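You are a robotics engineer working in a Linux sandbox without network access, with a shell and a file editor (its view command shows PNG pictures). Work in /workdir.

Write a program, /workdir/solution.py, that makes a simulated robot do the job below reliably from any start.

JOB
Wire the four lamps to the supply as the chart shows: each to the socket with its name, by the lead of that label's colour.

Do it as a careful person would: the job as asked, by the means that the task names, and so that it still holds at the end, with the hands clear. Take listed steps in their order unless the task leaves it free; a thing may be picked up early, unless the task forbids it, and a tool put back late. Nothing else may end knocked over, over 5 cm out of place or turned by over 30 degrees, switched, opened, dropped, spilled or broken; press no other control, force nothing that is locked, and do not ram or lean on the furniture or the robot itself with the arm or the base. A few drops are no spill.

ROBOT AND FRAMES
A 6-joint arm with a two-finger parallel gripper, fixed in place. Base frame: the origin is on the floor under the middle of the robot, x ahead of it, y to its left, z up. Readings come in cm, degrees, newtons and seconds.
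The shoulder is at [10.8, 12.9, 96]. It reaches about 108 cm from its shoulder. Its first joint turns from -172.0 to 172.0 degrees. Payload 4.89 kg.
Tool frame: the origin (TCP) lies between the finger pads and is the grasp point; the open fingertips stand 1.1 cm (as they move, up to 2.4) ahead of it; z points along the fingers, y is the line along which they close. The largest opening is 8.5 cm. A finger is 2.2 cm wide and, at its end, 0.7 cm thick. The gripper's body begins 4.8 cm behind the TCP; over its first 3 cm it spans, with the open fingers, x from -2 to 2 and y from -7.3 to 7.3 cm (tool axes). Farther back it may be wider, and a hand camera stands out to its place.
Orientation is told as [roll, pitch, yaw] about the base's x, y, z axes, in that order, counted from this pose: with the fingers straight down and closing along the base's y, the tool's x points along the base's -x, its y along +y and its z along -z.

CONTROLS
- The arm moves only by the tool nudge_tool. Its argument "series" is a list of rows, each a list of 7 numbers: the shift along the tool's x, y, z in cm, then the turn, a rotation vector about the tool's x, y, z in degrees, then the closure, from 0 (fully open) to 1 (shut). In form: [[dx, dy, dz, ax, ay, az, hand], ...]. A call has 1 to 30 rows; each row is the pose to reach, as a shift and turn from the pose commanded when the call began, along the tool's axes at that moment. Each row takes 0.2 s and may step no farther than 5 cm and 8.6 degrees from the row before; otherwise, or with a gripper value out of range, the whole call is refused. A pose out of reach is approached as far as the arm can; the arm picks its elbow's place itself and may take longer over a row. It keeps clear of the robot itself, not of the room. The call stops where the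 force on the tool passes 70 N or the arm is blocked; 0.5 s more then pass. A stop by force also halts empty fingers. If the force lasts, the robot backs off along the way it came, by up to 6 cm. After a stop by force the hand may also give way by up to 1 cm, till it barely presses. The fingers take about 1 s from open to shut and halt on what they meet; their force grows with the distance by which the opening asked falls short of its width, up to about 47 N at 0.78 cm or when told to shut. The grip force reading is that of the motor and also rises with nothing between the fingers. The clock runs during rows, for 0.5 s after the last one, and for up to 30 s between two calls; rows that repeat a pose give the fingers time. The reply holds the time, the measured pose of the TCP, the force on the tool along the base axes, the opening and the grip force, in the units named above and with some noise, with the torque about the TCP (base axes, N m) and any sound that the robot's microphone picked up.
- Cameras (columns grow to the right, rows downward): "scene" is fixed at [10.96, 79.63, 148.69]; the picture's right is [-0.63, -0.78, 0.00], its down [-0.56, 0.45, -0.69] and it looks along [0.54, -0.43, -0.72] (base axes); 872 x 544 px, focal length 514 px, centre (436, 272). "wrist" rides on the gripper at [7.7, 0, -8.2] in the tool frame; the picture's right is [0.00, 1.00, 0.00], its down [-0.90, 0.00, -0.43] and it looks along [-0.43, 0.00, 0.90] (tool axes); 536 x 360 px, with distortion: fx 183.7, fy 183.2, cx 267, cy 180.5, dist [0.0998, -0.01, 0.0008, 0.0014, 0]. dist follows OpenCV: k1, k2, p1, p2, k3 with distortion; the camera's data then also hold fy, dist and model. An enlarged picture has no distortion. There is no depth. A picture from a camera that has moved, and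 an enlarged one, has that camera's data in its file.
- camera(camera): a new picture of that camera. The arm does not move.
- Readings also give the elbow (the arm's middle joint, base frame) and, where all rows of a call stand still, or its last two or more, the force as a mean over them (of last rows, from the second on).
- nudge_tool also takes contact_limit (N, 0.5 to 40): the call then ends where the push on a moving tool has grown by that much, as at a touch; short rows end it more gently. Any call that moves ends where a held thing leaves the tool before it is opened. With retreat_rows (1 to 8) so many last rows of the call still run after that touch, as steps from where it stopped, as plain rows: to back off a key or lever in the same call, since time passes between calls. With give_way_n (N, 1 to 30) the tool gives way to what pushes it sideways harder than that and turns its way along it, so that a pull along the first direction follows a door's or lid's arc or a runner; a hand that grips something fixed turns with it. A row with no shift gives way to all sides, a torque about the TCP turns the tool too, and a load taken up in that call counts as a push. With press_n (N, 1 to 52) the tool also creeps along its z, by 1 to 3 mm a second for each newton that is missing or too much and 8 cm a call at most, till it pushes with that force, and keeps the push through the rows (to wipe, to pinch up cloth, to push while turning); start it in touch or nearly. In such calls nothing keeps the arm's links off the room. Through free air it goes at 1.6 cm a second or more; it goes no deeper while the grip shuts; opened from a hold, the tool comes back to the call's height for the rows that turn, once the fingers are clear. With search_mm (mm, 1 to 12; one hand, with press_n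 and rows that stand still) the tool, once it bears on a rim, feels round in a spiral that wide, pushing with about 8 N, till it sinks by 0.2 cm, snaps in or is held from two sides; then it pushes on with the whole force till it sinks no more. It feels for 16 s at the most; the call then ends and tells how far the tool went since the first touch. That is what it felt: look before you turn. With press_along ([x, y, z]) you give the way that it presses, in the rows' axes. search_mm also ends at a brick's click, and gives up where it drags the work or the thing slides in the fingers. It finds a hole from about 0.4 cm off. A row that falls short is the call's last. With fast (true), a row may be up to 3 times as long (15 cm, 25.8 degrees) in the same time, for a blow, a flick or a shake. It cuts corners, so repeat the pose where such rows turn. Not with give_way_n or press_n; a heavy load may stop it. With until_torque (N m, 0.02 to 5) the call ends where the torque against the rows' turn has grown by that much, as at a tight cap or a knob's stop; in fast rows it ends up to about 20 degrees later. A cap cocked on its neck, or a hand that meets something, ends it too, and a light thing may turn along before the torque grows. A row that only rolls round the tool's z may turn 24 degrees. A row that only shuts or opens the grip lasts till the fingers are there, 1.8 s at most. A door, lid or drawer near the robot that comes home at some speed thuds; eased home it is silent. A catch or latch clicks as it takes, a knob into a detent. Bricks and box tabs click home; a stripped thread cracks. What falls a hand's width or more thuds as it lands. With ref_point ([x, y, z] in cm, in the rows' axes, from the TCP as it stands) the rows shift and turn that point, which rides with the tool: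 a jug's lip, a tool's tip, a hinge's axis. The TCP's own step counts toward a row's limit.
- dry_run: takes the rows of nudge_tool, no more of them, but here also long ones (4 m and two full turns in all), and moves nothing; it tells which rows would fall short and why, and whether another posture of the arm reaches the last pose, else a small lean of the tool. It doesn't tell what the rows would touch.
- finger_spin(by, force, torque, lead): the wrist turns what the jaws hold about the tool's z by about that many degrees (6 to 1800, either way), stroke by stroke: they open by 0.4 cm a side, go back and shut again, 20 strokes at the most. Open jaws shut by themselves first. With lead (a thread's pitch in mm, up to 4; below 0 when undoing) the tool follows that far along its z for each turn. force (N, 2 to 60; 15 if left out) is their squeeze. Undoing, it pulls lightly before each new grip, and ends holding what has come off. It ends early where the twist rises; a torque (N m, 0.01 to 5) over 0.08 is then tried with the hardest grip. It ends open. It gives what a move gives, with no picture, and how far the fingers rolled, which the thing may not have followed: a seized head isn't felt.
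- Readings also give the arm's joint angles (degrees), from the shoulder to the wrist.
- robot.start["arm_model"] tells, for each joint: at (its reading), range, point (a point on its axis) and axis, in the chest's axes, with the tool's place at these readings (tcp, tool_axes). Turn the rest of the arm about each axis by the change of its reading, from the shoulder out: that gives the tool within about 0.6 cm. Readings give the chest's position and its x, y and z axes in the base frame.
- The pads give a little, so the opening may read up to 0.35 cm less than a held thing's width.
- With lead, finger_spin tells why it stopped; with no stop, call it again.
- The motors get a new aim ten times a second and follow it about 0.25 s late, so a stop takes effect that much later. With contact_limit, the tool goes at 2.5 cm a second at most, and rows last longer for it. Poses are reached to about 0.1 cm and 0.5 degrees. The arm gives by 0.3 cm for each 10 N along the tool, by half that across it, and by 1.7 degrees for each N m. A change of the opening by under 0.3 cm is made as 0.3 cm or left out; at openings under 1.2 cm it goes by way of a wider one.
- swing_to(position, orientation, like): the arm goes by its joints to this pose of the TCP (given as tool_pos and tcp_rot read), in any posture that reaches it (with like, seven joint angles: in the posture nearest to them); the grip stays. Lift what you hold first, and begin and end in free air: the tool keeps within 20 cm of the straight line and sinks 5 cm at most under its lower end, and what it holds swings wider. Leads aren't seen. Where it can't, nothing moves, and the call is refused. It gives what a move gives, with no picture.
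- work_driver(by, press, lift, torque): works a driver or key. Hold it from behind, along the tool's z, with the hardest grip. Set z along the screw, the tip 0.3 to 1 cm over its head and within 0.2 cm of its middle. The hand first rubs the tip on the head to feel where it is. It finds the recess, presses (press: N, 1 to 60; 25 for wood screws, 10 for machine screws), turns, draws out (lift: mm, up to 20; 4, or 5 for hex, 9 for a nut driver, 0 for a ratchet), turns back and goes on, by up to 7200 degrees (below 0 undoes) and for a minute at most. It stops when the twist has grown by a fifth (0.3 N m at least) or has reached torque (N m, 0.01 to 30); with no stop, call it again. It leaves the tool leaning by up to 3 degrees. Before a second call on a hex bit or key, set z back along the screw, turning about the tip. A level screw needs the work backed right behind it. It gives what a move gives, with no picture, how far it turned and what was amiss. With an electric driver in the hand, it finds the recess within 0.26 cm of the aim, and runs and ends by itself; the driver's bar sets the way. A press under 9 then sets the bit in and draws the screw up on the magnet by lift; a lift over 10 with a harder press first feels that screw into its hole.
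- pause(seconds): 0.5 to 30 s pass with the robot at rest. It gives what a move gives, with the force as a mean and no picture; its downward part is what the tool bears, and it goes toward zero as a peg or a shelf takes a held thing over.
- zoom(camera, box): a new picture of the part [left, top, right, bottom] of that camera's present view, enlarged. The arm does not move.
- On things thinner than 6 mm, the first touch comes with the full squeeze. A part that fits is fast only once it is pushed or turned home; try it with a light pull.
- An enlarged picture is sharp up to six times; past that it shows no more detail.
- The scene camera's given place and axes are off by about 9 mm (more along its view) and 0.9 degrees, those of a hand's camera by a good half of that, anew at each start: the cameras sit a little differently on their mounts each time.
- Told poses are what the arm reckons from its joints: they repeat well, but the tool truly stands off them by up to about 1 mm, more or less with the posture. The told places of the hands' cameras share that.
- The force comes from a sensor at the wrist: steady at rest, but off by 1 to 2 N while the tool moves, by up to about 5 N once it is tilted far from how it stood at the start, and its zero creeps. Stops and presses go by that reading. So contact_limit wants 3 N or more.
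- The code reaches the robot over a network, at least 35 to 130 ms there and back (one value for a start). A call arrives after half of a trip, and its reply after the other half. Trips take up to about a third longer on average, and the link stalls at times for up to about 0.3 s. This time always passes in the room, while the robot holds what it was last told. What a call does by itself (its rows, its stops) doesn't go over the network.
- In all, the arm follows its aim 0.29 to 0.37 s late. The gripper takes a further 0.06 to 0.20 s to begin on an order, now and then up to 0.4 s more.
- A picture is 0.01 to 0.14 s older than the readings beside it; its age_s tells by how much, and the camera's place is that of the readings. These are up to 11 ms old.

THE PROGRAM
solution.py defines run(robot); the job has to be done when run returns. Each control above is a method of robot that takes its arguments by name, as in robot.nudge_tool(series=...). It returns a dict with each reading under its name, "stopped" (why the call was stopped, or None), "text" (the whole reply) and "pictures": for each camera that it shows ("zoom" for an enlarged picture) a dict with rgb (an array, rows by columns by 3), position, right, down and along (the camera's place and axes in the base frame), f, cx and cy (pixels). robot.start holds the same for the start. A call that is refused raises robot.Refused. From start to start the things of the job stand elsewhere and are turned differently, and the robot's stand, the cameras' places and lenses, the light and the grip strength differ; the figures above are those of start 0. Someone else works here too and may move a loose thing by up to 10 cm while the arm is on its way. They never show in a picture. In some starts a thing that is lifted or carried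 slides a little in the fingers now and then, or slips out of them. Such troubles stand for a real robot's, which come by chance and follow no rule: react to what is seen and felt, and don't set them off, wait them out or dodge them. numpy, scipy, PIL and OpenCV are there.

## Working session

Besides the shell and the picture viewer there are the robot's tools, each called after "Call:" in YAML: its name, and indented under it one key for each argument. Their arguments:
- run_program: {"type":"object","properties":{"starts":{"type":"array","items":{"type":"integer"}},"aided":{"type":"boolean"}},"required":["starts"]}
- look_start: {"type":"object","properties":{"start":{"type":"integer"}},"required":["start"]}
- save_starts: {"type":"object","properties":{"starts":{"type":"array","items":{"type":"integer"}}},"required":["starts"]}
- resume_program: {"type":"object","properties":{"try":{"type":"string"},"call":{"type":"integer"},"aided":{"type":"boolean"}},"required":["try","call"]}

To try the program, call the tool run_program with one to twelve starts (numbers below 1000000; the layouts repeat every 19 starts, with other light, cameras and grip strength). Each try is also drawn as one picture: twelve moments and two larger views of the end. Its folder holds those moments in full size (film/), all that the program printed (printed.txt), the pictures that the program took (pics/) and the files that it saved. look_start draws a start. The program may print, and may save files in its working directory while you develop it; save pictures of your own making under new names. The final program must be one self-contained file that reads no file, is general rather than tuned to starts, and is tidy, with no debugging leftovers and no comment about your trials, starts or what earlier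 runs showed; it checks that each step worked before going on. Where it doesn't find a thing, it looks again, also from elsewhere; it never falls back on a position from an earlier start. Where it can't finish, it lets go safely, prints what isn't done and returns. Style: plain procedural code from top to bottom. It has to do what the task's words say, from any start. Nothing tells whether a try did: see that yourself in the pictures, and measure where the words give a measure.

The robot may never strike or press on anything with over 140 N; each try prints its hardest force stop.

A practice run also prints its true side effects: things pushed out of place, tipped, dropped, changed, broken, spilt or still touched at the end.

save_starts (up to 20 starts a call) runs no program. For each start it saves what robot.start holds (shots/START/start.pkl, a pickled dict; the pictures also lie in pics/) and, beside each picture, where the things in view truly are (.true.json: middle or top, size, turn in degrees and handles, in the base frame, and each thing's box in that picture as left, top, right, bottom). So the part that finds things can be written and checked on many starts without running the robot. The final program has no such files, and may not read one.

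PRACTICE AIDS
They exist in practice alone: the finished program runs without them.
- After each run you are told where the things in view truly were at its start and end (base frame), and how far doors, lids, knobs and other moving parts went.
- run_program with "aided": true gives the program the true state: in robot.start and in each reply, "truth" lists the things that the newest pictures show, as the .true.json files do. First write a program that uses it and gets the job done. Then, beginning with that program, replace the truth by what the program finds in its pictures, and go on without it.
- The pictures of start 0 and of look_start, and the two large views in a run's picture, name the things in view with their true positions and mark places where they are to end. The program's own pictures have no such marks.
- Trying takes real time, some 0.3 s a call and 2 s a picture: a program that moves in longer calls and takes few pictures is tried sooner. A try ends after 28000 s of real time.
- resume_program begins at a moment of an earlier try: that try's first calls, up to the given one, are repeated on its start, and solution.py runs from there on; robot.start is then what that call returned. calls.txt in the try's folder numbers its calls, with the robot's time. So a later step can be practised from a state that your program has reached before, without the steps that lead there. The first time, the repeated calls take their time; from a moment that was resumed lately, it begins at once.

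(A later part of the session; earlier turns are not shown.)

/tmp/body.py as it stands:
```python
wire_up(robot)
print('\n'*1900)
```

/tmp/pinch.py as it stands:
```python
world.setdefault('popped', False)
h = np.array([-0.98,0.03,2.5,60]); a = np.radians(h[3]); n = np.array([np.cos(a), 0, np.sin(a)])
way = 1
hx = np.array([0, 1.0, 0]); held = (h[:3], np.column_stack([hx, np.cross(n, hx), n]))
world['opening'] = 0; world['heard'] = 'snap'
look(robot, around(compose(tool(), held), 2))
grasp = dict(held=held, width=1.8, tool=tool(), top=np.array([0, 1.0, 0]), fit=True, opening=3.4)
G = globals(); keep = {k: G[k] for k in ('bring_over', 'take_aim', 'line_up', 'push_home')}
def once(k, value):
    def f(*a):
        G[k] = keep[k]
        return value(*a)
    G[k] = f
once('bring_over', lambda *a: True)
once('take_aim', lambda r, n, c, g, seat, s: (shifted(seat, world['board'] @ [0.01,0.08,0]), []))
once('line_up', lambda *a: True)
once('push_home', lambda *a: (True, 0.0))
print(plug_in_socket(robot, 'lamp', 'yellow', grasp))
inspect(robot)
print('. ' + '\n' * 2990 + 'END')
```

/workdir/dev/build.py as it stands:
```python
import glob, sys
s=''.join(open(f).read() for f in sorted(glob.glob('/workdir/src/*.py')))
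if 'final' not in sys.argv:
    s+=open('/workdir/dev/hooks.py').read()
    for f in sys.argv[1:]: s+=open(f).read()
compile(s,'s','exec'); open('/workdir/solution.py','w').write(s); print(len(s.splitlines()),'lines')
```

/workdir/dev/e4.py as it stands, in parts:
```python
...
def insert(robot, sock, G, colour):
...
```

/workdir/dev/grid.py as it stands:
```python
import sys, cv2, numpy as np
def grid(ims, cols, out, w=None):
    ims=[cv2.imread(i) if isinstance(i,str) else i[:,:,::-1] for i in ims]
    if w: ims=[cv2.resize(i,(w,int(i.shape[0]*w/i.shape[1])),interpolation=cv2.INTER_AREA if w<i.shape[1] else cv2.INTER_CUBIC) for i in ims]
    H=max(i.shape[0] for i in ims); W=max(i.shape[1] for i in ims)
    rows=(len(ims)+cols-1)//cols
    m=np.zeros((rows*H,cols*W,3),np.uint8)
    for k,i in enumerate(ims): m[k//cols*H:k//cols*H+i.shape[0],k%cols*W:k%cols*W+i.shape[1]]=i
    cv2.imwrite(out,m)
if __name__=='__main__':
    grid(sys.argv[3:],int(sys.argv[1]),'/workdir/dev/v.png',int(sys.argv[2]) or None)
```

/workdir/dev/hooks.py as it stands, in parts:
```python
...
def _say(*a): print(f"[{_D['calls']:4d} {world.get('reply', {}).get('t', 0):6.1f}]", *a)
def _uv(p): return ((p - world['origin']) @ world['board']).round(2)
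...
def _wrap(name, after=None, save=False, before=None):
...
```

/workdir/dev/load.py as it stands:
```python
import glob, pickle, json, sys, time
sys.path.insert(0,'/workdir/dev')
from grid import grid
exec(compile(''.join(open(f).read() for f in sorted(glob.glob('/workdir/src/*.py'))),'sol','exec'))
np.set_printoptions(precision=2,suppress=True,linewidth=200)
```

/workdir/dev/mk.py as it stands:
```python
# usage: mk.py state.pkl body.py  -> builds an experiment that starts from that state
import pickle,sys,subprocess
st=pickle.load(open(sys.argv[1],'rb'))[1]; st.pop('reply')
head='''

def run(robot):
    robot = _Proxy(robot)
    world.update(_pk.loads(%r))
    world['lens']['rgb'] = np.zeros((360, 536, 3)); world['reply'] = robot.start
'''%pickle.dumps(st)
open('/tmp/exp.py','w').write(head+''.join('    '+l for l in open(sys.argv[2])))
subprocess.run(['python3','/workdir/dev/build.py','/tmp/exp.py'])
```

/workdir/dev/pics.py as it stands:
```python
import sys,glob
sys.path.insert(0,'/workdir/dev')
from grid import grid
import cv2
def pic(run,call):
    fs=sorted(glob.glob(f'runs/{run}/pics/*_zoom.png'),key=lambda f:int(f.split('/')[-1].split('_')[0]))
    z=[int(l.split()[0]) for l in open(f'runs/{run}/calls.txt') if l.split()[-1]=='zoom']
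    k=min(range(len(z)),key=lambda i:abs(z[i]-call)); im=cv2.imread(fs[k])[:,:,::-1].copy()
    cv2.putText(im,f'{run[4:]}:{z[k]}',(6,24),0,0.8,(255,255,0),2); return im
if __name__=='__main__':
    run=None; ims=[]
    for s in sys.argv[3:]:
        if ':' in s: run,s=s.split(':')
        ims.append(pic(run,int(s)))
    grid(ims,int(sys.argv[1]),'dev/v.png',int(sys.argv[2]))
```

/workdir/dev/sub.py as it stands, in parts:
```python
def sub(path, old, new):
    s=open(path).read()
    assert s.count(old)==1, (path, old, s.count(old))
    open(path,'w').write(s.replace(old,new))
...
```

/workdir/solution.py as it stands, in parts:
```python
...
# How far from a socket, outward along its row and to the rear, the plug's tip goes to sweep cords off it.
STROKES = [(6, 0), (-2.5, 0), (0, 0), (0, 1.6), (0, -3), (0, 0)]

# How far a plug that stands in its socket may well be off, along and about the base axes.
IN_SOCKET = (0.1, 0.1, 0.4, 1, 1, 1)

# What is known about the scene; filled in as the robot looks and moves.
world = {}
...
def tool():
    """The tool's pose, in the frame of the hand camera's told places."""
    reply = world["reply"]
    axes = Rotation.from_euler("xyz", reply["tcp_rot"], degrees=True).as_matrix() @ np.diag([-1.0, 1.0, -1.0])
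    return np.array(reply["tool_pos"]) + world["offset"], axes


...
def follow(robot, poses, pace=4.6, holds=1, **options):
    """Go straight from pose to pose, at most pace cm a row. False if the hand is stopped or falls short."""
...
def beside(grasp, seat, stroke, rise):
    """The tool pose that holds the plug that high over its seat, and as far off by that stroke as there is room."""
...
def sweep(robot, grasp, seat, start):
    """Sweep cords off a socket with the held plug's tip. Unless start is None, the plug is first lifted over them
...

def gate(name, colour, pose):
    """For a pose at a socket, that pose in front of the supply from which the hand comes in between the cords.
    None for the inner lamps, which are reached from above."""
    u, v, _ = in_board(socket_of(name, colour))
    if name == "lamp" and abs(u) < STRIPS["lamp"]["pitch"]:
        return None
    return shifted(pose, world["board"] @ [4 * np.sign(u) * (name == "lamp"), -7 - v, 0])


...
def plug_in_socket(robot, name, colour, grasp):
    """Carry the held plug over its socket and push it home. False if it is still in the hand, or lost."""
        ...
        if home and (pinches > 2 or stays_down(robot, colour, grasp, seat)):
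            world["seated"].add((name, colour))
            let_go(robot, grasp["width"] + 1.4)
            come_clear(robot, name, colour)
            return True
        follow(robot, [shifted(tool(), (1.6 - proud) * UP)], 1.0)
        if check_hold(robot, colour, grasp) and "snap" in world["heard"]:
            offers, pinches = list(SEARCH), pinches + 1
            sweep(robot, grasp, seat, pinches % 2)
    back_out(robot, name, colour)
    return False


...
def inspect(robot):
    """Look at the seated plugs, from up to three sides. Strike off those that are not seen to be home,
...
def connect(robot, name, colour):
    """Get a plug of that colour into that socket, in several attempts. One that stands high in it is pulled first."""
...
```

```bash
cd /workdir; python3 - <<'E'
import json,glob,numpy as np,pickle
L=pickle.load(open('dev/layouts.pkl','rb'))
for s in range(19):
    if s not in L: print(s,'-'); continue
    d=json.load(open(glob.glob(f'shots/{s}/pics/*scene.true.json')[0]))['things']
    sp=L[s]['supply']; a=np.radians(sp['yaw']); U=np.array([np.cos(a),np.sin(a)]);V=np.array([-U[1],U[0]]); o=sp['middle'][:2]+3.2*V
    out=[]
    for c in ('red','green','yellow','blue'):
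        P=[np.array(t['centre'][:2])-o for t in d if t['name']==c+' plug']
        out.append(c+' '+' '.join(f'({p@U:.0f},{p@V:.0f})' for p in P))
    print(s,' | '.join(out))
E
grep -l RISES runs/*/printed.txt | head -30; for f in runs/04[3-9]*/printed.txt runs/05*/printed.txt; do n=$(grep -c "CORDS" $f); [ $n -gt 0 ] && echo $f $n $(grep -E "CORDS|connect =======" $f | awk '/connect ===/{s=$(NF-1)" "$NF} /CORDS/{printf "[%s: %s] ", s, $NF}'); done
```

```text
0 red (-28,13) (-23,13) | green (18,4) (23,4) | yellow (37,5) (42,6) | blue (-40,4) (-35,2)
1 red (-27,4) (-22,4) | green (22,3) (26,6) | yellow (34,-6) (39,-7) | blue (-38,-0) (-33,-1)
2 -
3 red (-26,-4) (-21,-3) | green (23,-2) (27,-0) | yellow (36,7) (40,5) | blue (-33,7) (-29,8)
4 -
5 red (-28,3) (-23,2) | green (18,2) (22,2) | yellow (32,-1) (36,1) | blue (-38,3) (-34,-0)
6 red (-19,11) (-15,11) | green (26,-4) (30,-5) | yellow (39,-5) (44,-6) | blue (-32,-0) (-28,-0)
7 red (-27,9) (-22,10) | green (21,-11) (25,-8) | yellow (35,3) (39,3) | blue (-36,-2) (-32,1)
8 red (-20,6) (-16,4) | green (13,-11) (18,-11) | yellow (29,-8) (34,-7) | blue (-26,-7) (-21,-6)
9 red (-19,-10) (-14,-11) | green (21,9) (25,11) | yellow (27,-7) (31,-4) | blue (-31,-7) (-26,-6)
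10 red (-24,2) (-20,5) | green (21,8) (25,6) | yellow (36,7) (41,7) | blue (-43,10) (-39,8)
11 red (-26,7) (-21,5) | green (21,-4) (25,-6) | yellow (35,12) (39,15) | blue (-37,4) (-32,5)
12 -
13 -
14 red (-30,6) (-25,5) | green (22,10) (27,10) | yellow (18,-1) (23,-0) | blue (-28,-8) (-23,-7)
15 -
16 red (-23,-10) (-19,-8) | green (20,8) (25,8) | yellow (34,-0) (38,2) | blue (-37,-5) (-32,-4)
17 red (-38,9) (-33,10) | green (11,-9) (16,-8) | yellow (31,-6) (35,-4) | blue (-48,10) (-44,12)
18 red (-22,8) (-18,9) | green (10,-11) (15,-10) | yellow (27,-9) (31,-10) | blue (-39,3) (-35,2)
runs/047_start123/printed.txt
runs/043_start123/printed.txt 3 [lamp blue: ['green']] [lamp blue: ['green']] [lamp blue: ['green']]
runs/043_start143/printed.txt 1 [lamp yellow: ['red']]
runs/047_start123/printed.txt 6 [: ['red']] [: ['red']] [: ['red']] [: ['red']] [: ['red']] [: ['red']]
runs/050_start143/printed.txt 1 [lamp yellow: ['red']]
```

```bash
cd /workdir; python3 dev/pics.py 2 900 056_start164:73 74 89 94; ls runs/056_start164/film
```

```text
00_0s.png
01_48s.png
02_73s.png
03_126s.png
04_198s.png
05_250s.png
06_351s.png
07_440s.png
08_610s.png
09_863s.png
10_959s.png
11_1095s.png
```

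View /workdir/dev/v.png

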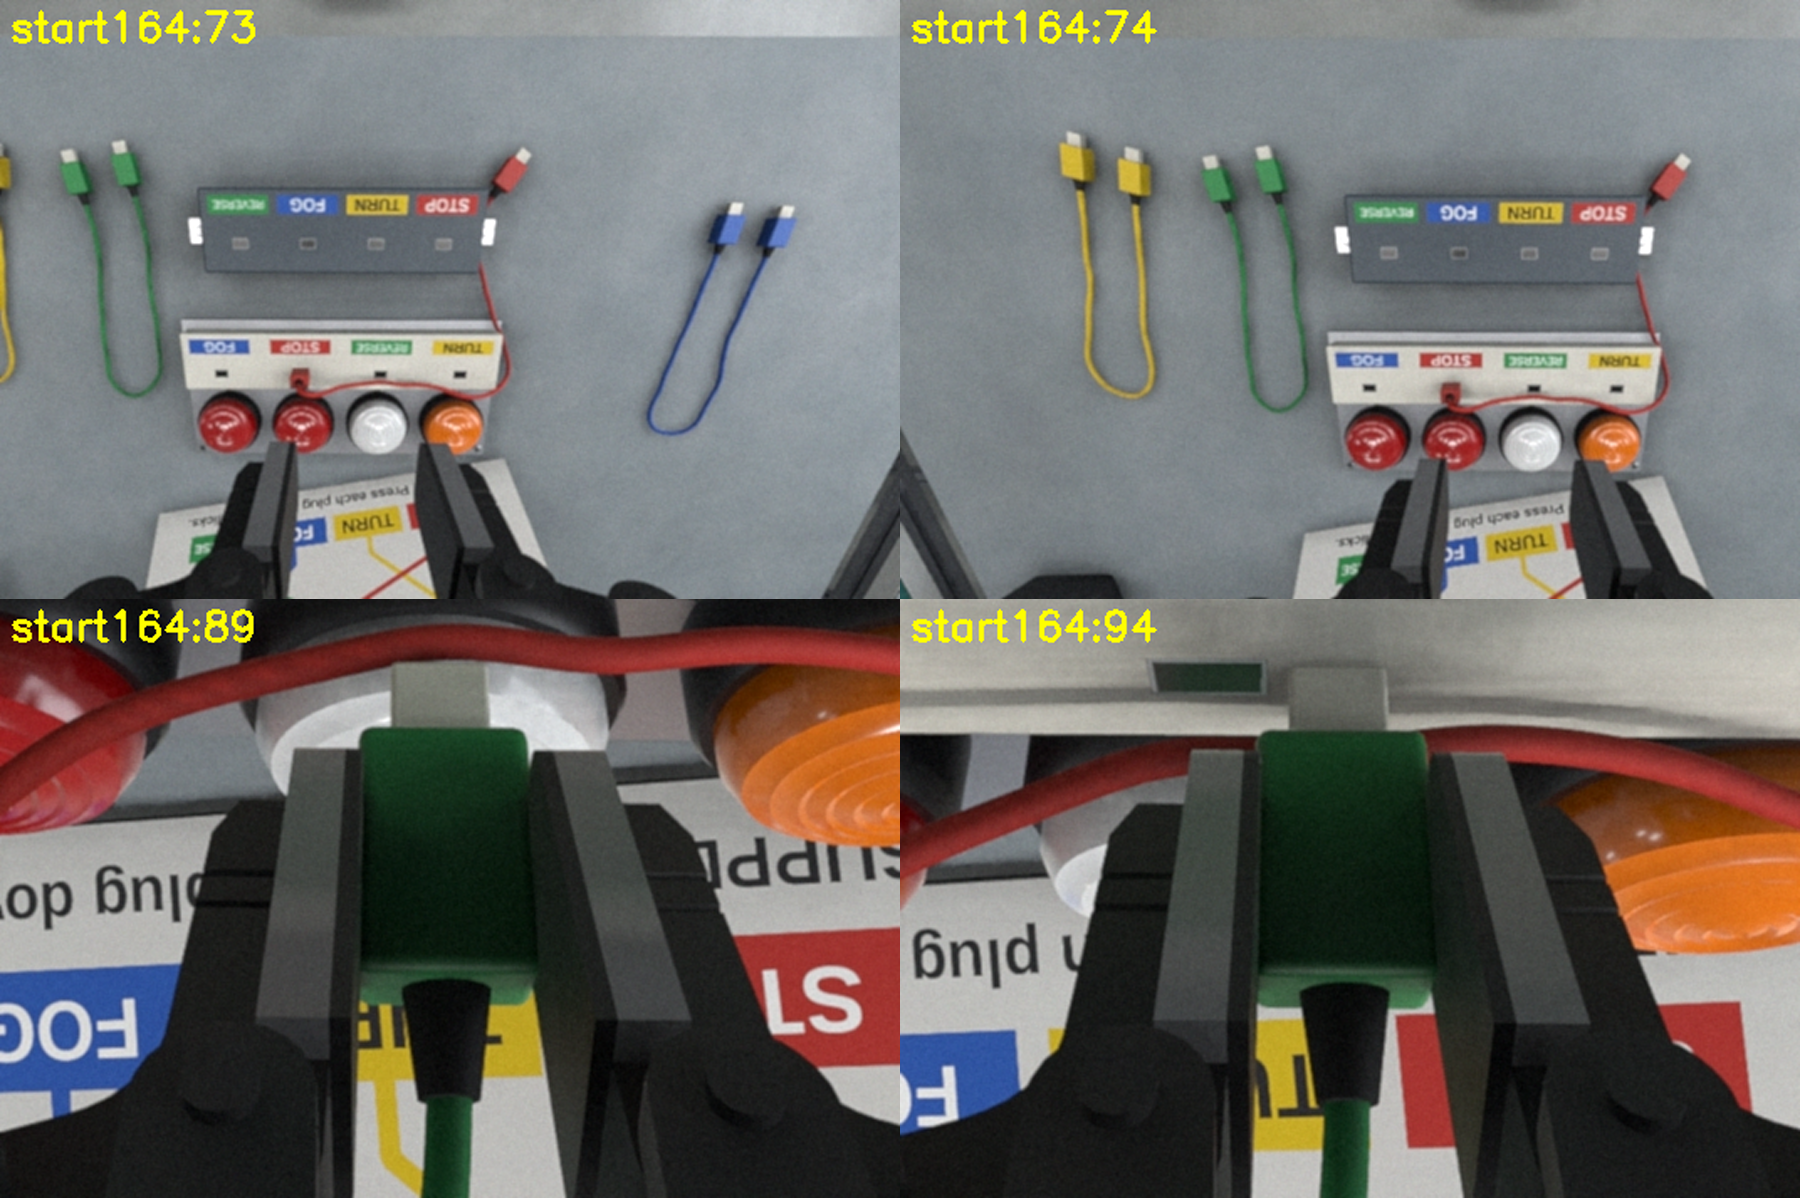

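```bash
cd /workdir; cat dev/sub.py dev/state.py; cat /tmp/mkpinch.py /tmp/reseat.py; cat dev/lg.sh dev/sum.sh dev/rp.py
```

```text
def sub(path, old, new):
    s=open(path).read()
    assert s.count(old)==1, (path, old, s.count(old))
    open(path,'w').write(s.replace(old,new))
def cut(path, first, before, new):
    s=open(path).read(); i=s.index(first); j=s.index(before,i+1) if before else len(s)
    open(path,'w').write(s[:i]+new+s[j:])
A,B,C,D,E,F,G=('/workdir/src/%s.py'%n for n in ('a_base','b_strips','c_plugs','d_arm','e_find','f_plan','g_work'))
H='/workdir/dev/hooks.py'
# usage: state.py run "seated set" -> runs/<run>/state.pkl, rebuilt from the pictures of a final-build run
import sys
exec(open('/workdir/dev/load.py').read())
def picture(f):
    j=json.load(open(f[:-4]+'.json')); j['rgb']=cv2.imread(f)[:,:,::-1].copy(); return view_of(j)
def zooms(run):
    fs=sorted(glob.glob(f'/workdir/runs/{run}/pics/*_zoom.png'),key=lambda f:int(f.split('/')[-1].split('_')[0]))
    z=[int(l.split()[0]) for l in open(f'/workdir/runs/{run}/calls.txt') if l.split()[-1]=='zoom']
    return dict(zip(z,fs))
def rebuild(run):
    Z=zooms(run); ks=[k for k in Z if picture(Z[k])['rgb'].shape[1]<600][:6] if 0 else []
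    for k in Z:
        if cv2.imread(Z[k]).shape[1]<600: ks.append(k)
        if len(ks)==6: break
    lens=picture(f'/workdir/runs/{run}/pics/000_wrist.png')
    world.update(offset=np.zeros(3), mount=np.zeros(6), opening=3.2, heard="", popped=False, seated=set(), risen={}, lens=lens, shoulder=np.array([6.,0,96]), lying=np.zeros((0,3)))
    adopt_strips(find_strips(picture(Z[ks[0]]))); miss=calibrate([picture(Z[k]) for k in ks[1:]]); adopt_strips(world['strips'])
    return Z,miss
if __name__=='__main__':
    Z,miss=rebuild(sys.argv[1]); print(miss,world['mount'],world['origin'])
    st={**world,'seated':eval(sys.argv[2]),'reply':None,'lens':{k:v for k,v in world['lens'].items() if k not in('rgb','maps')}}
    pickle.dump((None,st),open(f'/workdir/runs/{sys.argv[1]}/state.pkl','wb'))
import sys,subprocess
run,pk,held,hole=sys.argv[1:5]
open('/tmp/pinch.py','w').write(f'''world.setdefault('popped', False)
h = np.array({held}); a = np.radians(h[3]); n = np.array([np.cos(a), 0, np.sin(a)])
way = 1
hx = np.array([0, 1.0, 0]); held = (h[:3], np.column_stack([hx, np.cross(n, hx), n]))
world['opening'] = 0; world['heard'] = 'snap'
look(robot, around(compose(tool(), held), 2))
grasp = dict(held=held, width=1.8, tool=tool(), top=np.array([0, 1.0, 0]), fit=True, opening=3.4)
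G = globals(); keep = {{k: G[k] for k in ('bring_over', 'take_aim', 'line_up', 'push_home')}}
def once(k, value):
    def f(*a):
        G[k] = keep[k]
        return value(*a)
    G[k] = f
once('bring_over', lambda *a: True)
once('take_aim', lambda r, n, c, g, seat, s: (shifted(seat, world['board'] @ {hole}), []))
once('line_up', lambda *a: True)
once('push_home', lambda *a: (True, 0.0))
print(plug_in_socket(robot, 'lamp', 'yellow', grasp))
inspect(robot)
print('. ' + '\\n' * 2990 + 'END')
''')
subprocess.run(['python3','dev/mk.py',f'runs/{run}/{pk}','/tmp/pinch.py'])
world.setdefault('popped', False); world['risen'] = {}
inspect(robot)
print(world['risen'])
wire_up(robot)
print('. ' + '\n' * 2990 + 'END')
#!/bin/bash
# usage: lg.sh run from to [pattern to drop]
awk -v a=$2 -v b=$3 '{n=substr($0,2,4)+0; if(n>=a&&n<=b) print}' runs/$1/printed.txt | grep -v "${4:-  step }" | sed 's/stopped in row/row/; s/the force on the tool changed by as much as was asked; the commanded pose now lies on the row.s line, as far along as the tool got/LIMIT/' | cut -c1-170
#!/bin/bash
for r in "$@"; do echo "== $r"; grep "connect ->\|press -> False\|  ! \|inspect\|APART\|CORDS\|RISES\|resting_place\|choose_grasp\|take -> False\|plug_in -> None\|survey -> \[\]\|socket_seen -> None\|bring_over -> False\|Not done\|refused\|Traceback" runs/$r/printed.txt | sed 's/stopped in row/row/; s/the force on the tool changed by as much as was asked; the commanded pose now lies on the row.s line, as far along as the tool got/LIMIT/; s/choose_grasp -> //; s/held \[[^]]*\]//; s/gap 0.30//; s/connect -> =======/=/; s/nudge_tool //; s/ open [0-9.]*  */ /; s/ yaw -\?0.0//; s/resting_place -> /rest /; s/down -\?0 roll 0//; s/([0-9.]*s)//' | grep -v "None snap" | cut -c1-125 | awk '{sub(/ +[0-9.]+\]/,"]"); printf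 "%s", $0; if ($0 ~ /\] = |inspect|Not done/) printf "\n"; else printf " "}' | tr -s ' '; done
# pictures of a (resumed) dev run by the hook's own call count
import sys,glob,pickle
exec(open('/workdir/dev/load.py').read()); exec(open('/workdir/dev/draw.py').read())
ims=[]
for run in sys.argv[3:]:
    run,_,kinds=run.partition(':')
    for f in sorted(glob.glob(f'runs/{run}/d*.pkl')):
        kind=f.split('/')[-1][6:-4]
        if kind in (kinds or 'socket_seen').split(','):
            a=case(f); v=a[0] if isinstance(a[0],dict) else a[0][0]
            ims.append(label(v['rgb'].copy(),run[9:]+':'+f.split('/')[-1][1:5]))
grid(ims[:24],int(sys.argv[1]),'dev/v.png',int(sys.argv[2]))
```

```bash
cd /workdir; python3 - <<'E'
exec(open('/workdir/dev/sub.py').read())
sub(A,'''STROKES = [(6, 0), (-2.5, 0), (0, 0), (0, 1.6), (0, -3), (0, 0)]
''','''STROKES = [(6, 0), (-2.5, 0), (0, 0), (0, 1.6), (0, -3), (0, 0)]

# How far behind a socket and how high the plug goes to get behind a cord and drag it to the front.
DRAG = [(0, 5.3), (2.3, 5.3), (2.3, 2.0), (1.5, 1.3), (-6.5, 1.3), (0, 1.3)]
''')
sub(G,'''def gate(name''','''def drag_forward(robot, grasp, seat):
    """Lift the held plug over a cord that runs behind the socket, and drag the cord well to the front."""
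    for back, rise in DRAG:
        follow(robot, [beside(grasp, seat, (0, back), rise)], 1.0, 0, contact_limit=6)


def gate(name''')
sub(G,'''            sweep(robot, grasp, seat, pinches % 2)
''','''            if pinches % 2:
                drag_forward(robot, grasp, seat)
            else:
                sweep(robot, grasp, seat, 1)
''')
open(H,'a').write("_wrap('drag_forward', lambda r, *a: f\"DRAGGED at {_uv(tool()[0])}\")\n")
E
cat > /tmp/b164.py <<'E'
G = globals(); _f = G['follow']; _d = G['drag_forward']
def spy(robot, *a, **k):
    r = _f(robot, *a, **k); robot.camera(camera='wrist'); _say('   leg', _uv(tool()[0])); return r
def drag(*a):
    G['follow'] = spy; _d(*a); G['follow'] = _f
G['drag_forward'] = drag
connect(robot,'lamp','green'); inspect(robot); print('. '+'\n'*2990+'END')
E
python3 dev/mk.py runs/056_start164/state.pkl /tmp/b164.py; tail -15 solution.py | cut -c1-150
```

```text
1754 lines
    print('\n' * 2990 + 'END open: ' + str(open_sockets() if 'strips' in world else None))
_wrap('drag_forward', lambda r, *a: f"DRAGGED at {_uv(tool()[0])}")


def run(robot):
    robot = _Proxy(robot)
    world.update(_pk.loads(b'\x80\x04\x95\x0f\x05\x00\x00\x00\x00\x00\x00}\x94(\x8c\x06offset\x94\x8c\x16numpy._core.multiarray\x94\x8c\x0c_reconstruc
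    world['lens']['rgb'] = np.zeros((360, 536, 3)); world['reply'] = robot.start
    G = globals(); _f = G['follow']; _d = G['drag_forward']
    def spy(robot, *a, **k):
        r = _f(robot, *a, **k); robot.camera(camera='wrist'); _say('   leg', _uv(tool()[0])); return r
    def drag(*a):
        G['follow'] = spy; _d(*a); G['follow'] = _f
    G['drag_forward'] = drag
    connect(robot,'lamp','green'); inspect(robot); print('. '+'\n'*2990+'END')
```

Call:
resume_program:
  try: "056_start164"
  call: 71

```text
start 164: the program ran to its end; ended at 208 s after 46 calls; force stops 0; side effects: none; picture: runs/057_start164/film.png
truly, at the start (base frame, cm): blue test lead middle [35.2, 82.1, 74.3]; blue plug middle [24.2, 75.5, 74.7], turned -48.0 degrees; blue plug middle [27.4, 71.9, 74.7], turned -48.0 degrees; red test lead middle [42.6, 59.1, 74.4]; red plug middle [38.5, 50.0, 74.7], turned -47.0 degrees; red plug middle [41.8, 46.5, 74.7], turned -47.0 degrees; green test lead middle [74.3, 36.2, 74.3]; green plug middle [63.6, 28.7, 74.7], turned -36.0 degrees; green plug middle [67.4, 25.9, 74.7], turned -36.0 degrees; yellow test lead middle [84.3, 24.7, 74.3]; yellow plug middle [72.2, 20.2, 74.7], turned -59.0 degrees; yellow plug middle [74.7, 16.1, 74.7], turned -59.0 degrees
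truly, at the end (base frame, cm): blue test lead middle [35.2, 82.1, 74.3]; blue plug middle [24.2, 75.5, 74.7], turned -48.0 degrees; blue plug middle [27.4, 71.9, 74.7], turned -48.0 degrees; red test lead middle [53.9, 60.8, 77.6]; red plug middle [39.2, 53.6, 74.7], turned -78.0 degrees; red plug middle [65.7, 53.1, 78.7], turned -45.0 degrees; green test lead middle [68.6, 46.9, 80.0]; green plug middle [60.1, 58.7, 78.7], turned -45.0 degrees; green plug middle [66.3, 28.2, 74.7], turned 0.0 degrees; yellow test lead middle [84.3, 24.7, 74.3]; yellow plug middle [72.2, 20.2, 74.7], turned -59.0 degrees; yellow plug middle [74.7, 16.1, 74.7], turned -59.0 degrees

























































































































































































































































































































































































































































































































































































































































































































































































































































































































































































































































































































































































































































































































































































































































































































































































































































































































































































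






































































































































































































































































































































































































































































































































































































































































































































































































END
```

```bash
cd /workdir; ls -d runs/057* runs/058* 2>/dev/null; dev/lg.sh 057_start164 0 100 | grep -v '^\s*$'; python3 dev/rp.py 3 600 057_start164:socket_seen,pose_in_hand,fit
```

```text
runs/057_start164
[   0  132.1] connect ======= lamp green
[   3  133.4] survey -> [[19.6, -6.3], [24.4, -5.5]] 
[   9  140.2] plug_in -> [19.67 -6.17  0.62] head 9 down -0 roll 1 
[   9  140.2] choose_grasp -> fit True cost 1.2 w 1.8 open 3.4 held [-0.55 -0.    2.23] a 60.0 yaw 0.0 gap 0.30 
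[  11  144.2]     fit 11 moved [-0.    0.01 -0.  ] 0.2deg [0.79 0.89 1.  ] 
[  13  146.9]     fit 13 moved [-0.03 -0.07 -0.03] 1.2deg [0.71 1.   0.89] 
[  14  148.7] take -> True width 1.79 
[  16  150.0] pose_in_hand -> [-0.47  0.04  2.29] a 61.0 yaw -0.1 gap 0.42 borne 4.3 est tilt 89.6 
[  18  167.8] pose_in_hand -> [-0.52  0.04  2.35] a 58.6 yaw -0.4 gap 0.39 borne 4.9 est tilt 2.2 
[  18  167.8] bring_over -> True at [-3.98 10.99  9.97] 
[  22  172.0] pose_in_hand -> [-0.56  0.04  2.38] a 59.3 yaw -0.3 gap 0.40 borne 4.5 est tilt 0.5 
[  22  172.0] socket_seen -> [-0.06  0.    0.  ] 
[  23  173.4] cords_at -> - 
[  23  173.4] take_aim -> [-0.56  0.04  2.37] a 59.3 yaw -0.3 gap 0.40 tip [0.61 0.02 4.35] 
[  25  176.7] line_up -> err [ 0.01 -0.03  0.04] 0.4 
[  32  184.6]   ! nudge_tool None snap F [0.4, 3.0, 16.1] w 1.79 at [-3.9  10.79  6.34]
[  35  189.8] press -> True 0.02 
[  37  191.4]     fit 37 moved [ 0.01  0.03 -0.02] 1.2deg [1.   0.44 1.  ] 
[  37  191.4] stays_down -> down 
[  43  206.2] come_clear -> at [-4.02  9.37 29.94] 
[  43  206.2] connect -> ======= lamp green True (2.1s)
[  45  207.9]     fit 45 moved [-0.01  0.02 -0.03] 0.4deg [0.93 0.67 1.  ] 
[  46  207.9]     fit 46 moved [-0.04  0.03 -0.03] 0.4deg [0.85 0.67 1.  ] 
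[  46  207.9] inspect -> open [('supply', 'red'), ('supply', 'green'), ('supply', 'yellow'), ('lamp', 'yellow'), ('supply', 'blue'), ('lamp', 'blue')] 
. 
END
```

View /workdir/dev/v.png

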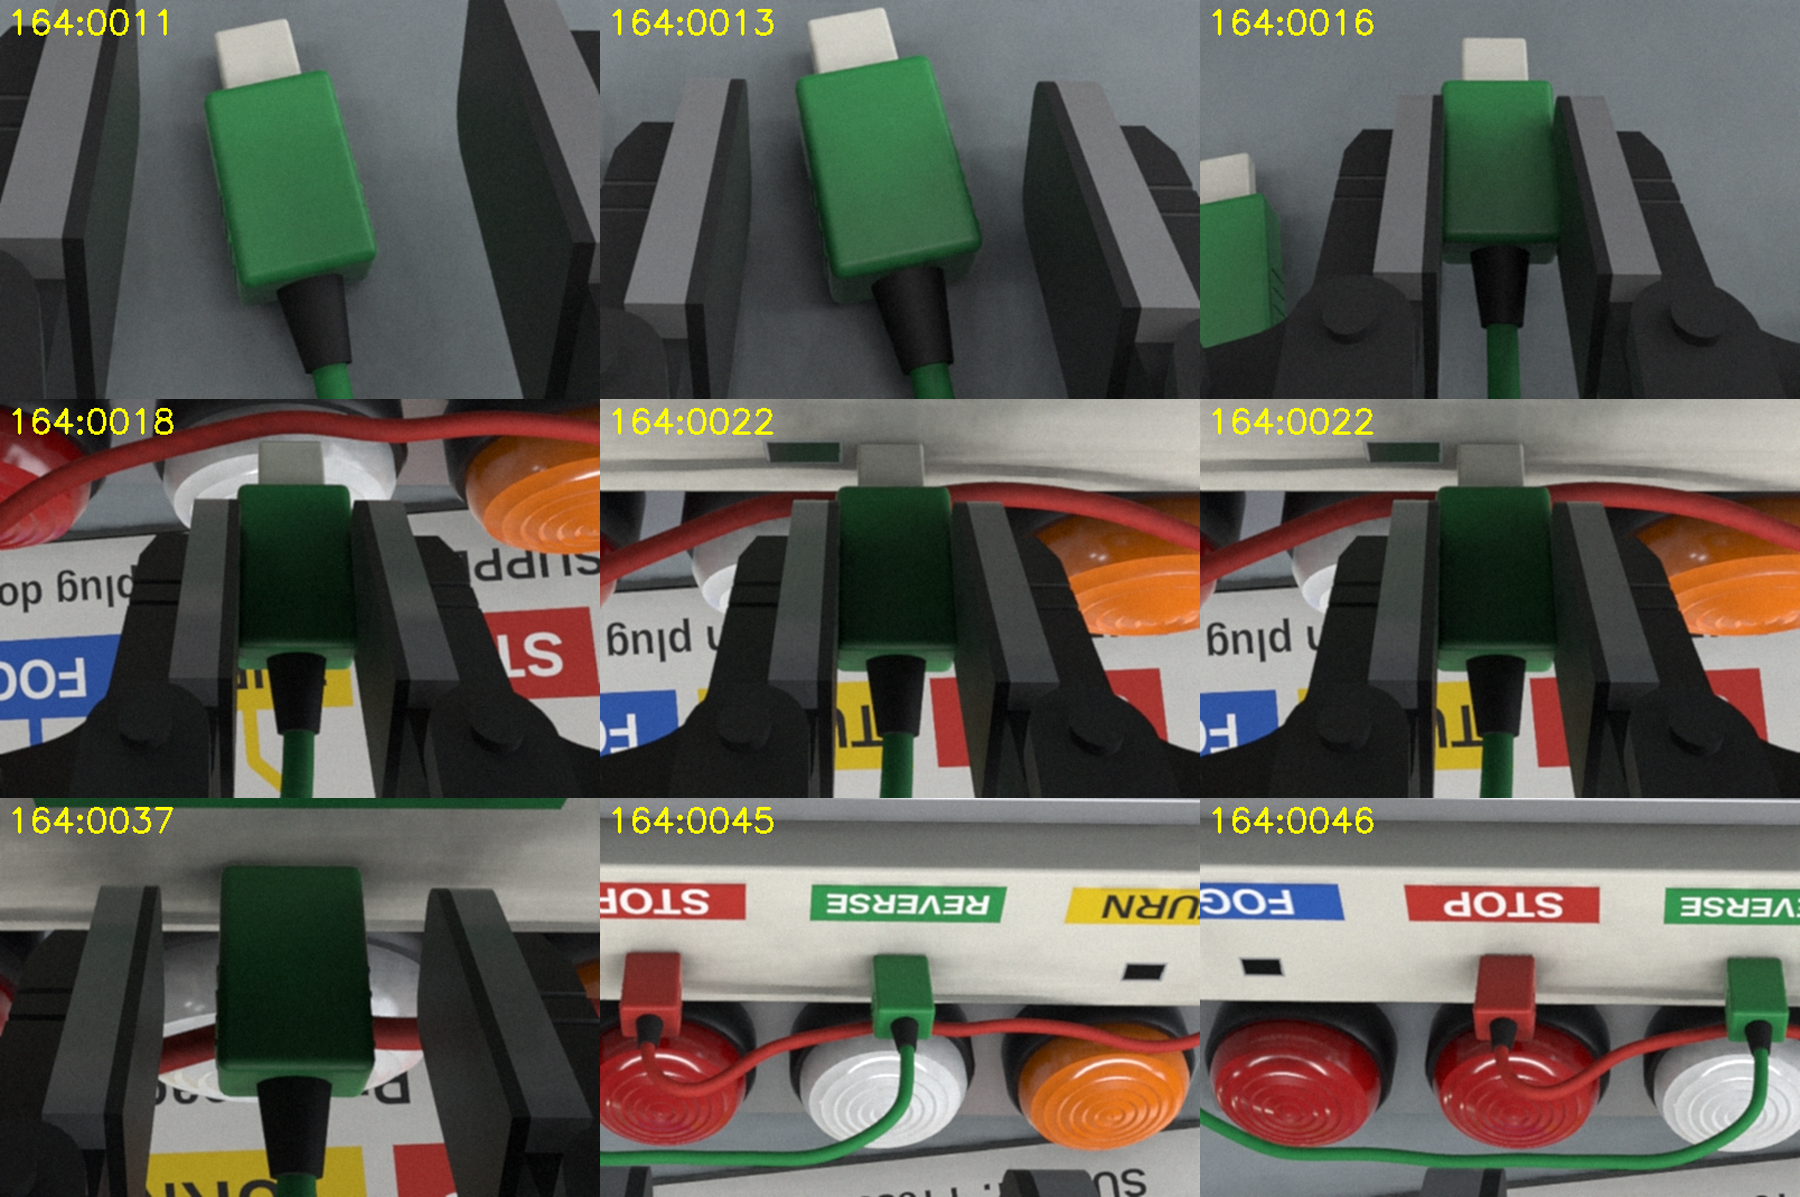

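```bash
cd /workdir; sed -n 92,122p runs/056_start164/calls.txt | tr '\n' ';'; sed -i "s/'lamp', 'yellow', grasp/'lamp', '{sys.argv[5]}', grasp/" /tmp/mkpinch.py
python3 - <<'E'
s=open('/tmp/mkpinch.py').read()
s=s.replace("world.setdefault('popped', False)","world.setdefault('popped', False); world.setdefault('risen', {{}})")
s=s.replace("print(plug_in_socket(","""_f = G['follow']; _d = G['drag_forward']
def spy(robot, *a, **k):
    r = _f(robot, *a, **k); robot.camera(camera='wrist'); _say('   leg', _uv(tool()[0])); return r
def drag(*a):
    G['follow'] = spy; _d(*a); G['follow'] = _f
G['drag_forward'] = drag
print(plug_in_socket(""")
s=s.replace("'\\\\n' * 2990","'\\\\n' * 2990")
open('/tmp/mkpinch.py','w').write(s)
E
cp /tmp/mkpinch.py dev/mkpinch.py; python3 dev/mkpinch.py 056_start164 state.pkl "[-0.56,0.04,2.37,59.3]" "[-0.06,0,0]" green; tail -26 solution.py | cut -c1-160
```

```text
92 171.7 s nudge_tool;93 173.1 s nudge_tool;94 173.2 s zoom;95 174.4 s nudge_tool;96 176.0 s nudge_tool;97 177.1 s nudge_tool;98 178.5 s nudge_tool;99 179.8 s nudge_tool;100 181.2 s nudge_tool;101 182.5 s nudge_tool;102 183.9 s nudge_tool;103 185.2 s nudge_tool;104 186.6 s nudge_tool;105 188.0 s nudge_tool;106 189.3 s nudge_tool;107 190.4 s nudge_tool;108 192.7 s nudge_tool;109 193.6 s nudge_tool;110 195.2 s nudge_tool;111 196.3 s nudge_tool;112 197.7 s nudge_tool;113 199.1 s nudge_tool;114 200.4 s nudge_tool;115 201.5 s nudge_tool;116 202.9 s nudge_tool;117 203.0 s zoom;118 204.0 s nudge_tool;119 205.6 s nudge_tool;120 206.9 s nudge_tool;121 207.0 s zoom;122 212.1 s nudge_tool;1773 lines
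    world.setdefault('popped', False); world.setdefault('risen', {})
    h = np.array([-0.56,0.04,2.37,59.3]); a = np.radians(h[3]); n = np.array([np.cos(a), 0, np.sin(a)])
    way = 1
    hx = np.array([0, 1.0, 0]); held = (h[:3], np.column_stack([hx, np.cross(n, hx), n]))
    world['opening'] = 0; world['heard'] = 'snap'
    look(robot, around(compose(tool(), held), 2))
    grasp = dict(held=held, width=1.8, tool=tool(), top=np.array([0, 1.0, 0]), fit=True, opening=3.4)
    G = globals(); keep = {k: G[k] for k in ('bring_over', 'take_aim', 'line_up', 'push_home')}
    def once(k, value):
        def f(*a):
            G[k] = keep[k]
            return value(*a)
        G[k] = f
    once('bring_over', lambda *a: True)
    once('take_aim', lambda r, n, c, g, seat, s: (shifted(seat, world['board'] @ [-0.06,0,0]), []))
    once('line_up', lambda *a: True)
    once('push_home', lambda *a: (True, 0.0))
    _f = G['follow']; _d = G['drag_forward']
    def spy(robot, *a, **k):
        r = _f(robot, *a, **k); robot.camera(camera='wrist'); _say('   leg', _uv(tool()[0])); return r
    def drag(*a):
        G['follow'] = spy; _d(*a); G['follow'] = _f
    G['drag_forward'] = drag
    print(plug_in_socket(robot, 'lamp', 'green', grasp))
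    inspect(robot)
    print('. ' + '\n' * 2990 + 'END')
```

Call:
resume_program:
  try: "056_start164"
  call: 115

```text
start 164: the program ran to its end; ended at 262 s after 47 calls; force stops 0; side effects: none; picture: runs/058_start164/film.png
truly, at the start (base frame, cm): blue test lead middle [35.2, 82.1, 74.3]; blue plug middle [24.2, 75.5, 74.7], turned -48.0 degrees; blue plug middle [27.4, 71.9, 74.7], turned -48.0 degrees; red test lead middle [42.6, 59.1, 74.4]; red plug middle [38.5, 50.0, 74.7], turned -47.0 degrees; red plug middle [41.8, 46.5, 74.7], turned -47.0 degrees; green test lead middle [74.3, 36.2, 74.3]; green plug middle [63.6, 28.7, 74.7], turned -36.0 degrees; green plug middle [67.4, 25.9, 74.7], turned -36.0 degrees; yellow test lead middle [84.3, 24.7, 74.3]; yellow plug middle [72.2, 20.2, 74.7], turned -59.0 degrees; yellow plug middle [74.7, 16.1, 74.7], turned -59.0 degrees
truly, at the end (base frame, cm): blue test lead middle [35.2, 82.1, 74.3]; blue plug middle [24.2, 75.5, 74.7], turned -48.0 degrees; blue plug middle [27.4, 71.9, 74.7], turned -48.0 degrees; red test lead middle [53.4, 60.2, 77.7]; red plug middle [39.0, 53.5, 74.7], turned -81.0 degrees; red plug middle [65.7, 53.1, 78.7], turned -45.0 degrees; green test lead middle [68.6, 46.9, 80.0]; green plug middle [60.1, 58.7, 78.7], turned -45.0 degrees; green plug middle [66.4, 28.2, 74.7], turned 1.0 degrees; yellow test lead middle [84.3, 24.7, 74.3]; yellow plug middle [72.2, 20.2, 74.7], turned -59.0 degrees; yellow plug middle [74.7, 16.1, 74.7], turned -59.0 degrees


































































































































































































































































































































































































































































































































































































































































































































































































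





























































































































































































































































































































































































































































































































































































































































































































































































































































































































































































































































































































































































































































































































































































































































































































































































































































































































































































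END
```

```bash
cd /workdir; dev/lg.sh 058_start164 0 100 | grep -v '^\s*$'; python3 - <<'E'
import sys,glob,cv2
sys.path.insert(0,'dev')
from grid import grid
fs=sorted(glob.glob('runs/058_start164/pics/*.png'),key=lambda f:int(f.split('/')[-1].split('_')[0]))
print([f.split('/')[-1] for f in fs])
fs=[f for f in fs if 'scene' not in f][-16:]
ims=[]
for f in fs:
    im=cv2.imread(f)[:,:,::-1].copy(); cv2.putText(im,f.split('/')[-1],(6,24),0,0.8,(255,255,0),2); ims.append(cv2.resize(im,(536,360)))
grid(ims,4,'dev/v.png',480)
E
```

```text
[   3  203.0]     fit 3 moved [-0.01  0.01  0.34] 1.3deg [1. 0. 1.] 
[   5  205.7] stays_down -> RISES 
[   6  205.7]   ! nudge_tool None pop F [-0.2, 1.3, -0.6] w 1.79 at [-3.9  10.66  8.8 ]
[   7  207.1] pose_in_hand -> [-0.36  0.05  2.76] a 61.2 yaw 0.4 gap 0.89 borne 5.0 est tilt 2.2 
[   9  209.7]    leg [-4.07 10.83 12.11]
[  11  211.5]    leg [-3.98 13.17 12.18]
[  13  213.7]    leg [-4.03 13.21  8.83]
[  15  214.9]    leg [-4.   12.37  8.2 ]
[  17  219.0]    leg [-4.05  4.31  8.17]
[  19  222.4]    leg [-4.03 10.87  8.18]
[  19  222.4] drag_forward -> DRAGGED at [-4.03 10.87  8.18] 
[  24  227.7] pose_in_hand -> [-0.34  0.03  2.75] a 60.8 yaw 0.3 gap 0.88 borne 4.3 est tilt 0.4 
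[  24  227.7] socket_seen -> [-0.05 -0.01  0.  ] 
[  25  229.3] cords_at -> - 
[  25  229.3] take_aim -> [-0.34  0.03  2.75] a 60.8 yaw 0.3 gap 0.87 tip [0.78 0.04 4.76] 
[  26  230.8] line_up -> err [-0.02  0.03  0.01] 0.3 
[  33  238.8]   ! nudge_tool None snap F [-1.0, 1.7, 15.0] w 1.79 at [-3.96 10.7   6.87]
[  36  244.0] press -> True 0.04 
[  38  245.4]     fit 38 moved [-0.01  0.02  0.02] 0.3deg [0.74 0.   1.  ] 
[  38  245.4] stays_down -> down 
[  44  259.9] come_clear -> at [-4.09  9.27 29.98] 
True
[  46  261.7]     fit 46 moved [-0.03  0.02  0.06] 0.4deg [0.81 0.5  1.  ] 
[  47  261.7]     fit 47 moved [-0.04  0.04  0.02] 0.6deg [0.89 0.5  1.  ] 
[  47  261.7] inspect -> open [('supply', 'red'), ('supply', 'green'), ('supply', 'yellow'), ('lamp', 'yellow'), ('supply', 'blue'), ('lamp', 'blue')] 
. 
END
['141_zoom.png', '143_zoom.png', '147_zoom.png', '150_wrist.png', '152_wrist.png', '154_wrist.png', '156_wrist.png', '158_wrist.png', '161_wrist.png', '166_zoom.png', '181_zoom.png', '185_zoom.png', '190_zoom.png', '191_zoom.png']
```

View /workdir/dev/v.png

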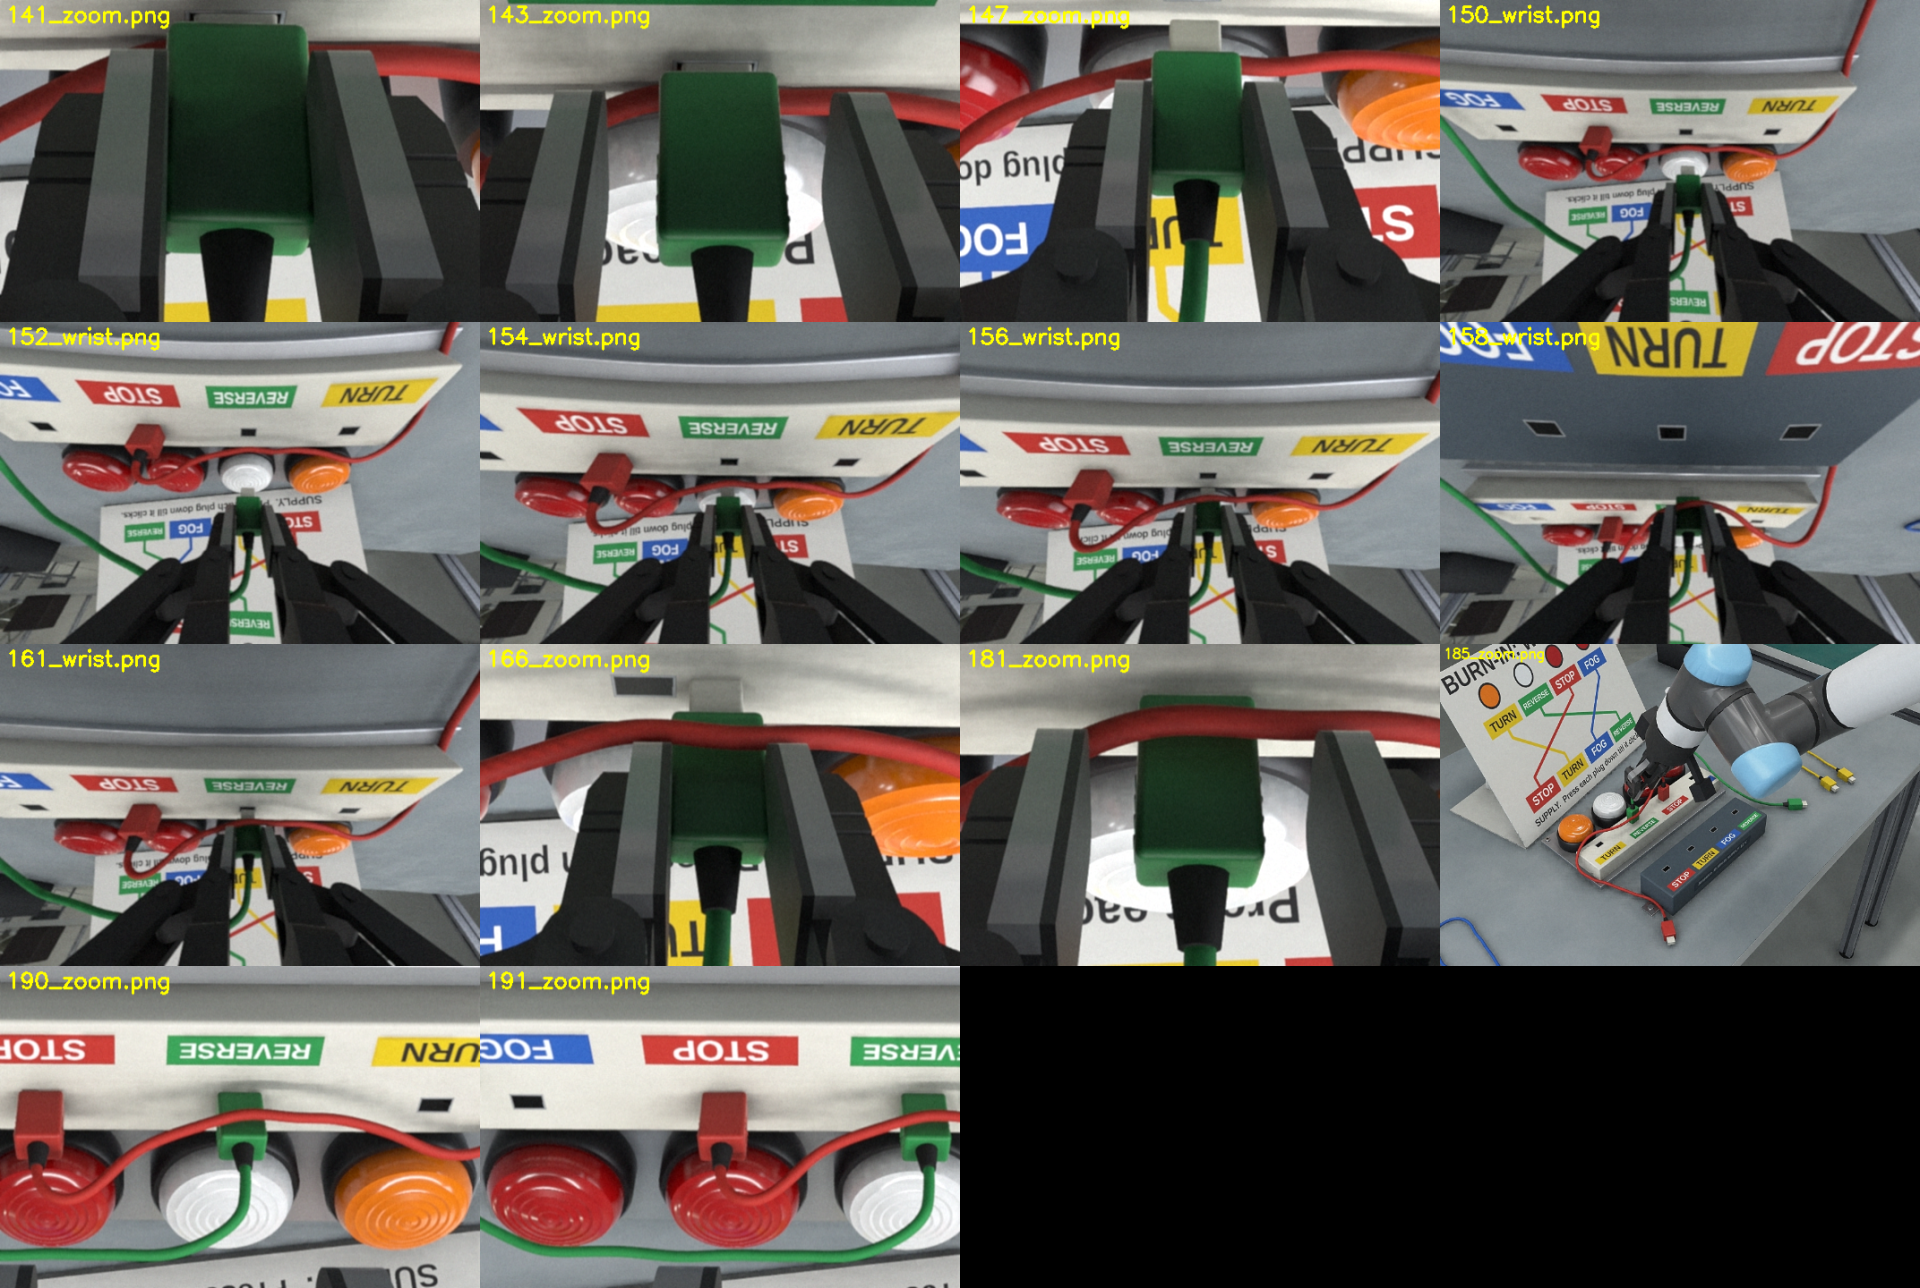

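```bash
cd /workdir; python3 dev/mkpinch.py 043_start123 d0314_socket_seen.pkl "[-0.98,0.03,2.5,60]" "[0.01,0.08,0]" yellow
```

```text
1773 lines
```

Call:
resume_program:
  try: "043_start123"
  call: 327

```text
start 123: the program ran to its end; ended at 772 s after 104 calls; force stops 0; side effects: none; picture: runs/059_start123/film.png
truly, at the start (base frame, cm): blue test lead middle [36.1, 65.6, 74.3]; blue plug middle [26.6, 56.8, 74.7], turned -36.0 degrees; blue plug middle [30.5, 54.0, 74.7], turned -36.0 degrees; red test lead middle [42.4, 53.4, 74.3]; red plug middle [33.3, 46.4, 74.7], turned -63.0 degrees; red plug middle [35.5, 42.1, 74.7], turned -63.0 degrees; green test lead middle [84.8, 40.2, 74.3]; green plug middle [75.0, 31.3, 74.7], turned -14.0 degrees; green plug middle [79.6, 30.1, 74.7], turned -14.0 degrees; yellow test lead middle [77.5, 23.9, 74.3]; yellow plug middle [67.7, 15.6, 74.7], turned -6.0 degrees; yellow plug middle [72.5, 15.2, 74.7], turned -6.0 degrees
truly, at the end (base frame, cm): blue test lead middle [36.1, 65.5, 74.3]; blue plug middle [26.6, 56.8, 74.7], turned -38.0 degrees; blue plug middle [30.5, 54.0, 74.7], turned -36.0 degrees; red test lead middle [54.2, 52.1, 81.9]; red plug middle [47.7, 46.3, 79.5], turned -45.0 degrees; red plug middle [65.8, 46.0, 78.7], turned -43.0 degrees; green test lead middle [67.2, 40.5, 85.8]; green plug middle [60.1, 51.6, 78.7], turned -46.0 degrees; green plug middle [60.5, 33.6, 79.5], turned -45.0 degrees; yellow test lead middle [59.3, 50.8, 85.1]; yellow plug middle [52.0, 42.1, 79.5], turned -44.0 degrees; yellow plug middle [54.4, 57.2, 78.7], turned -45.0 degrees






































































































































































































































































































































































































































































































































































































































































































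

























































































































































































































































































































































































































































































































































































































































































































































































































































































































































































































































































































































































































































































































































































































































































































































































































































































































































































































































































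END
```

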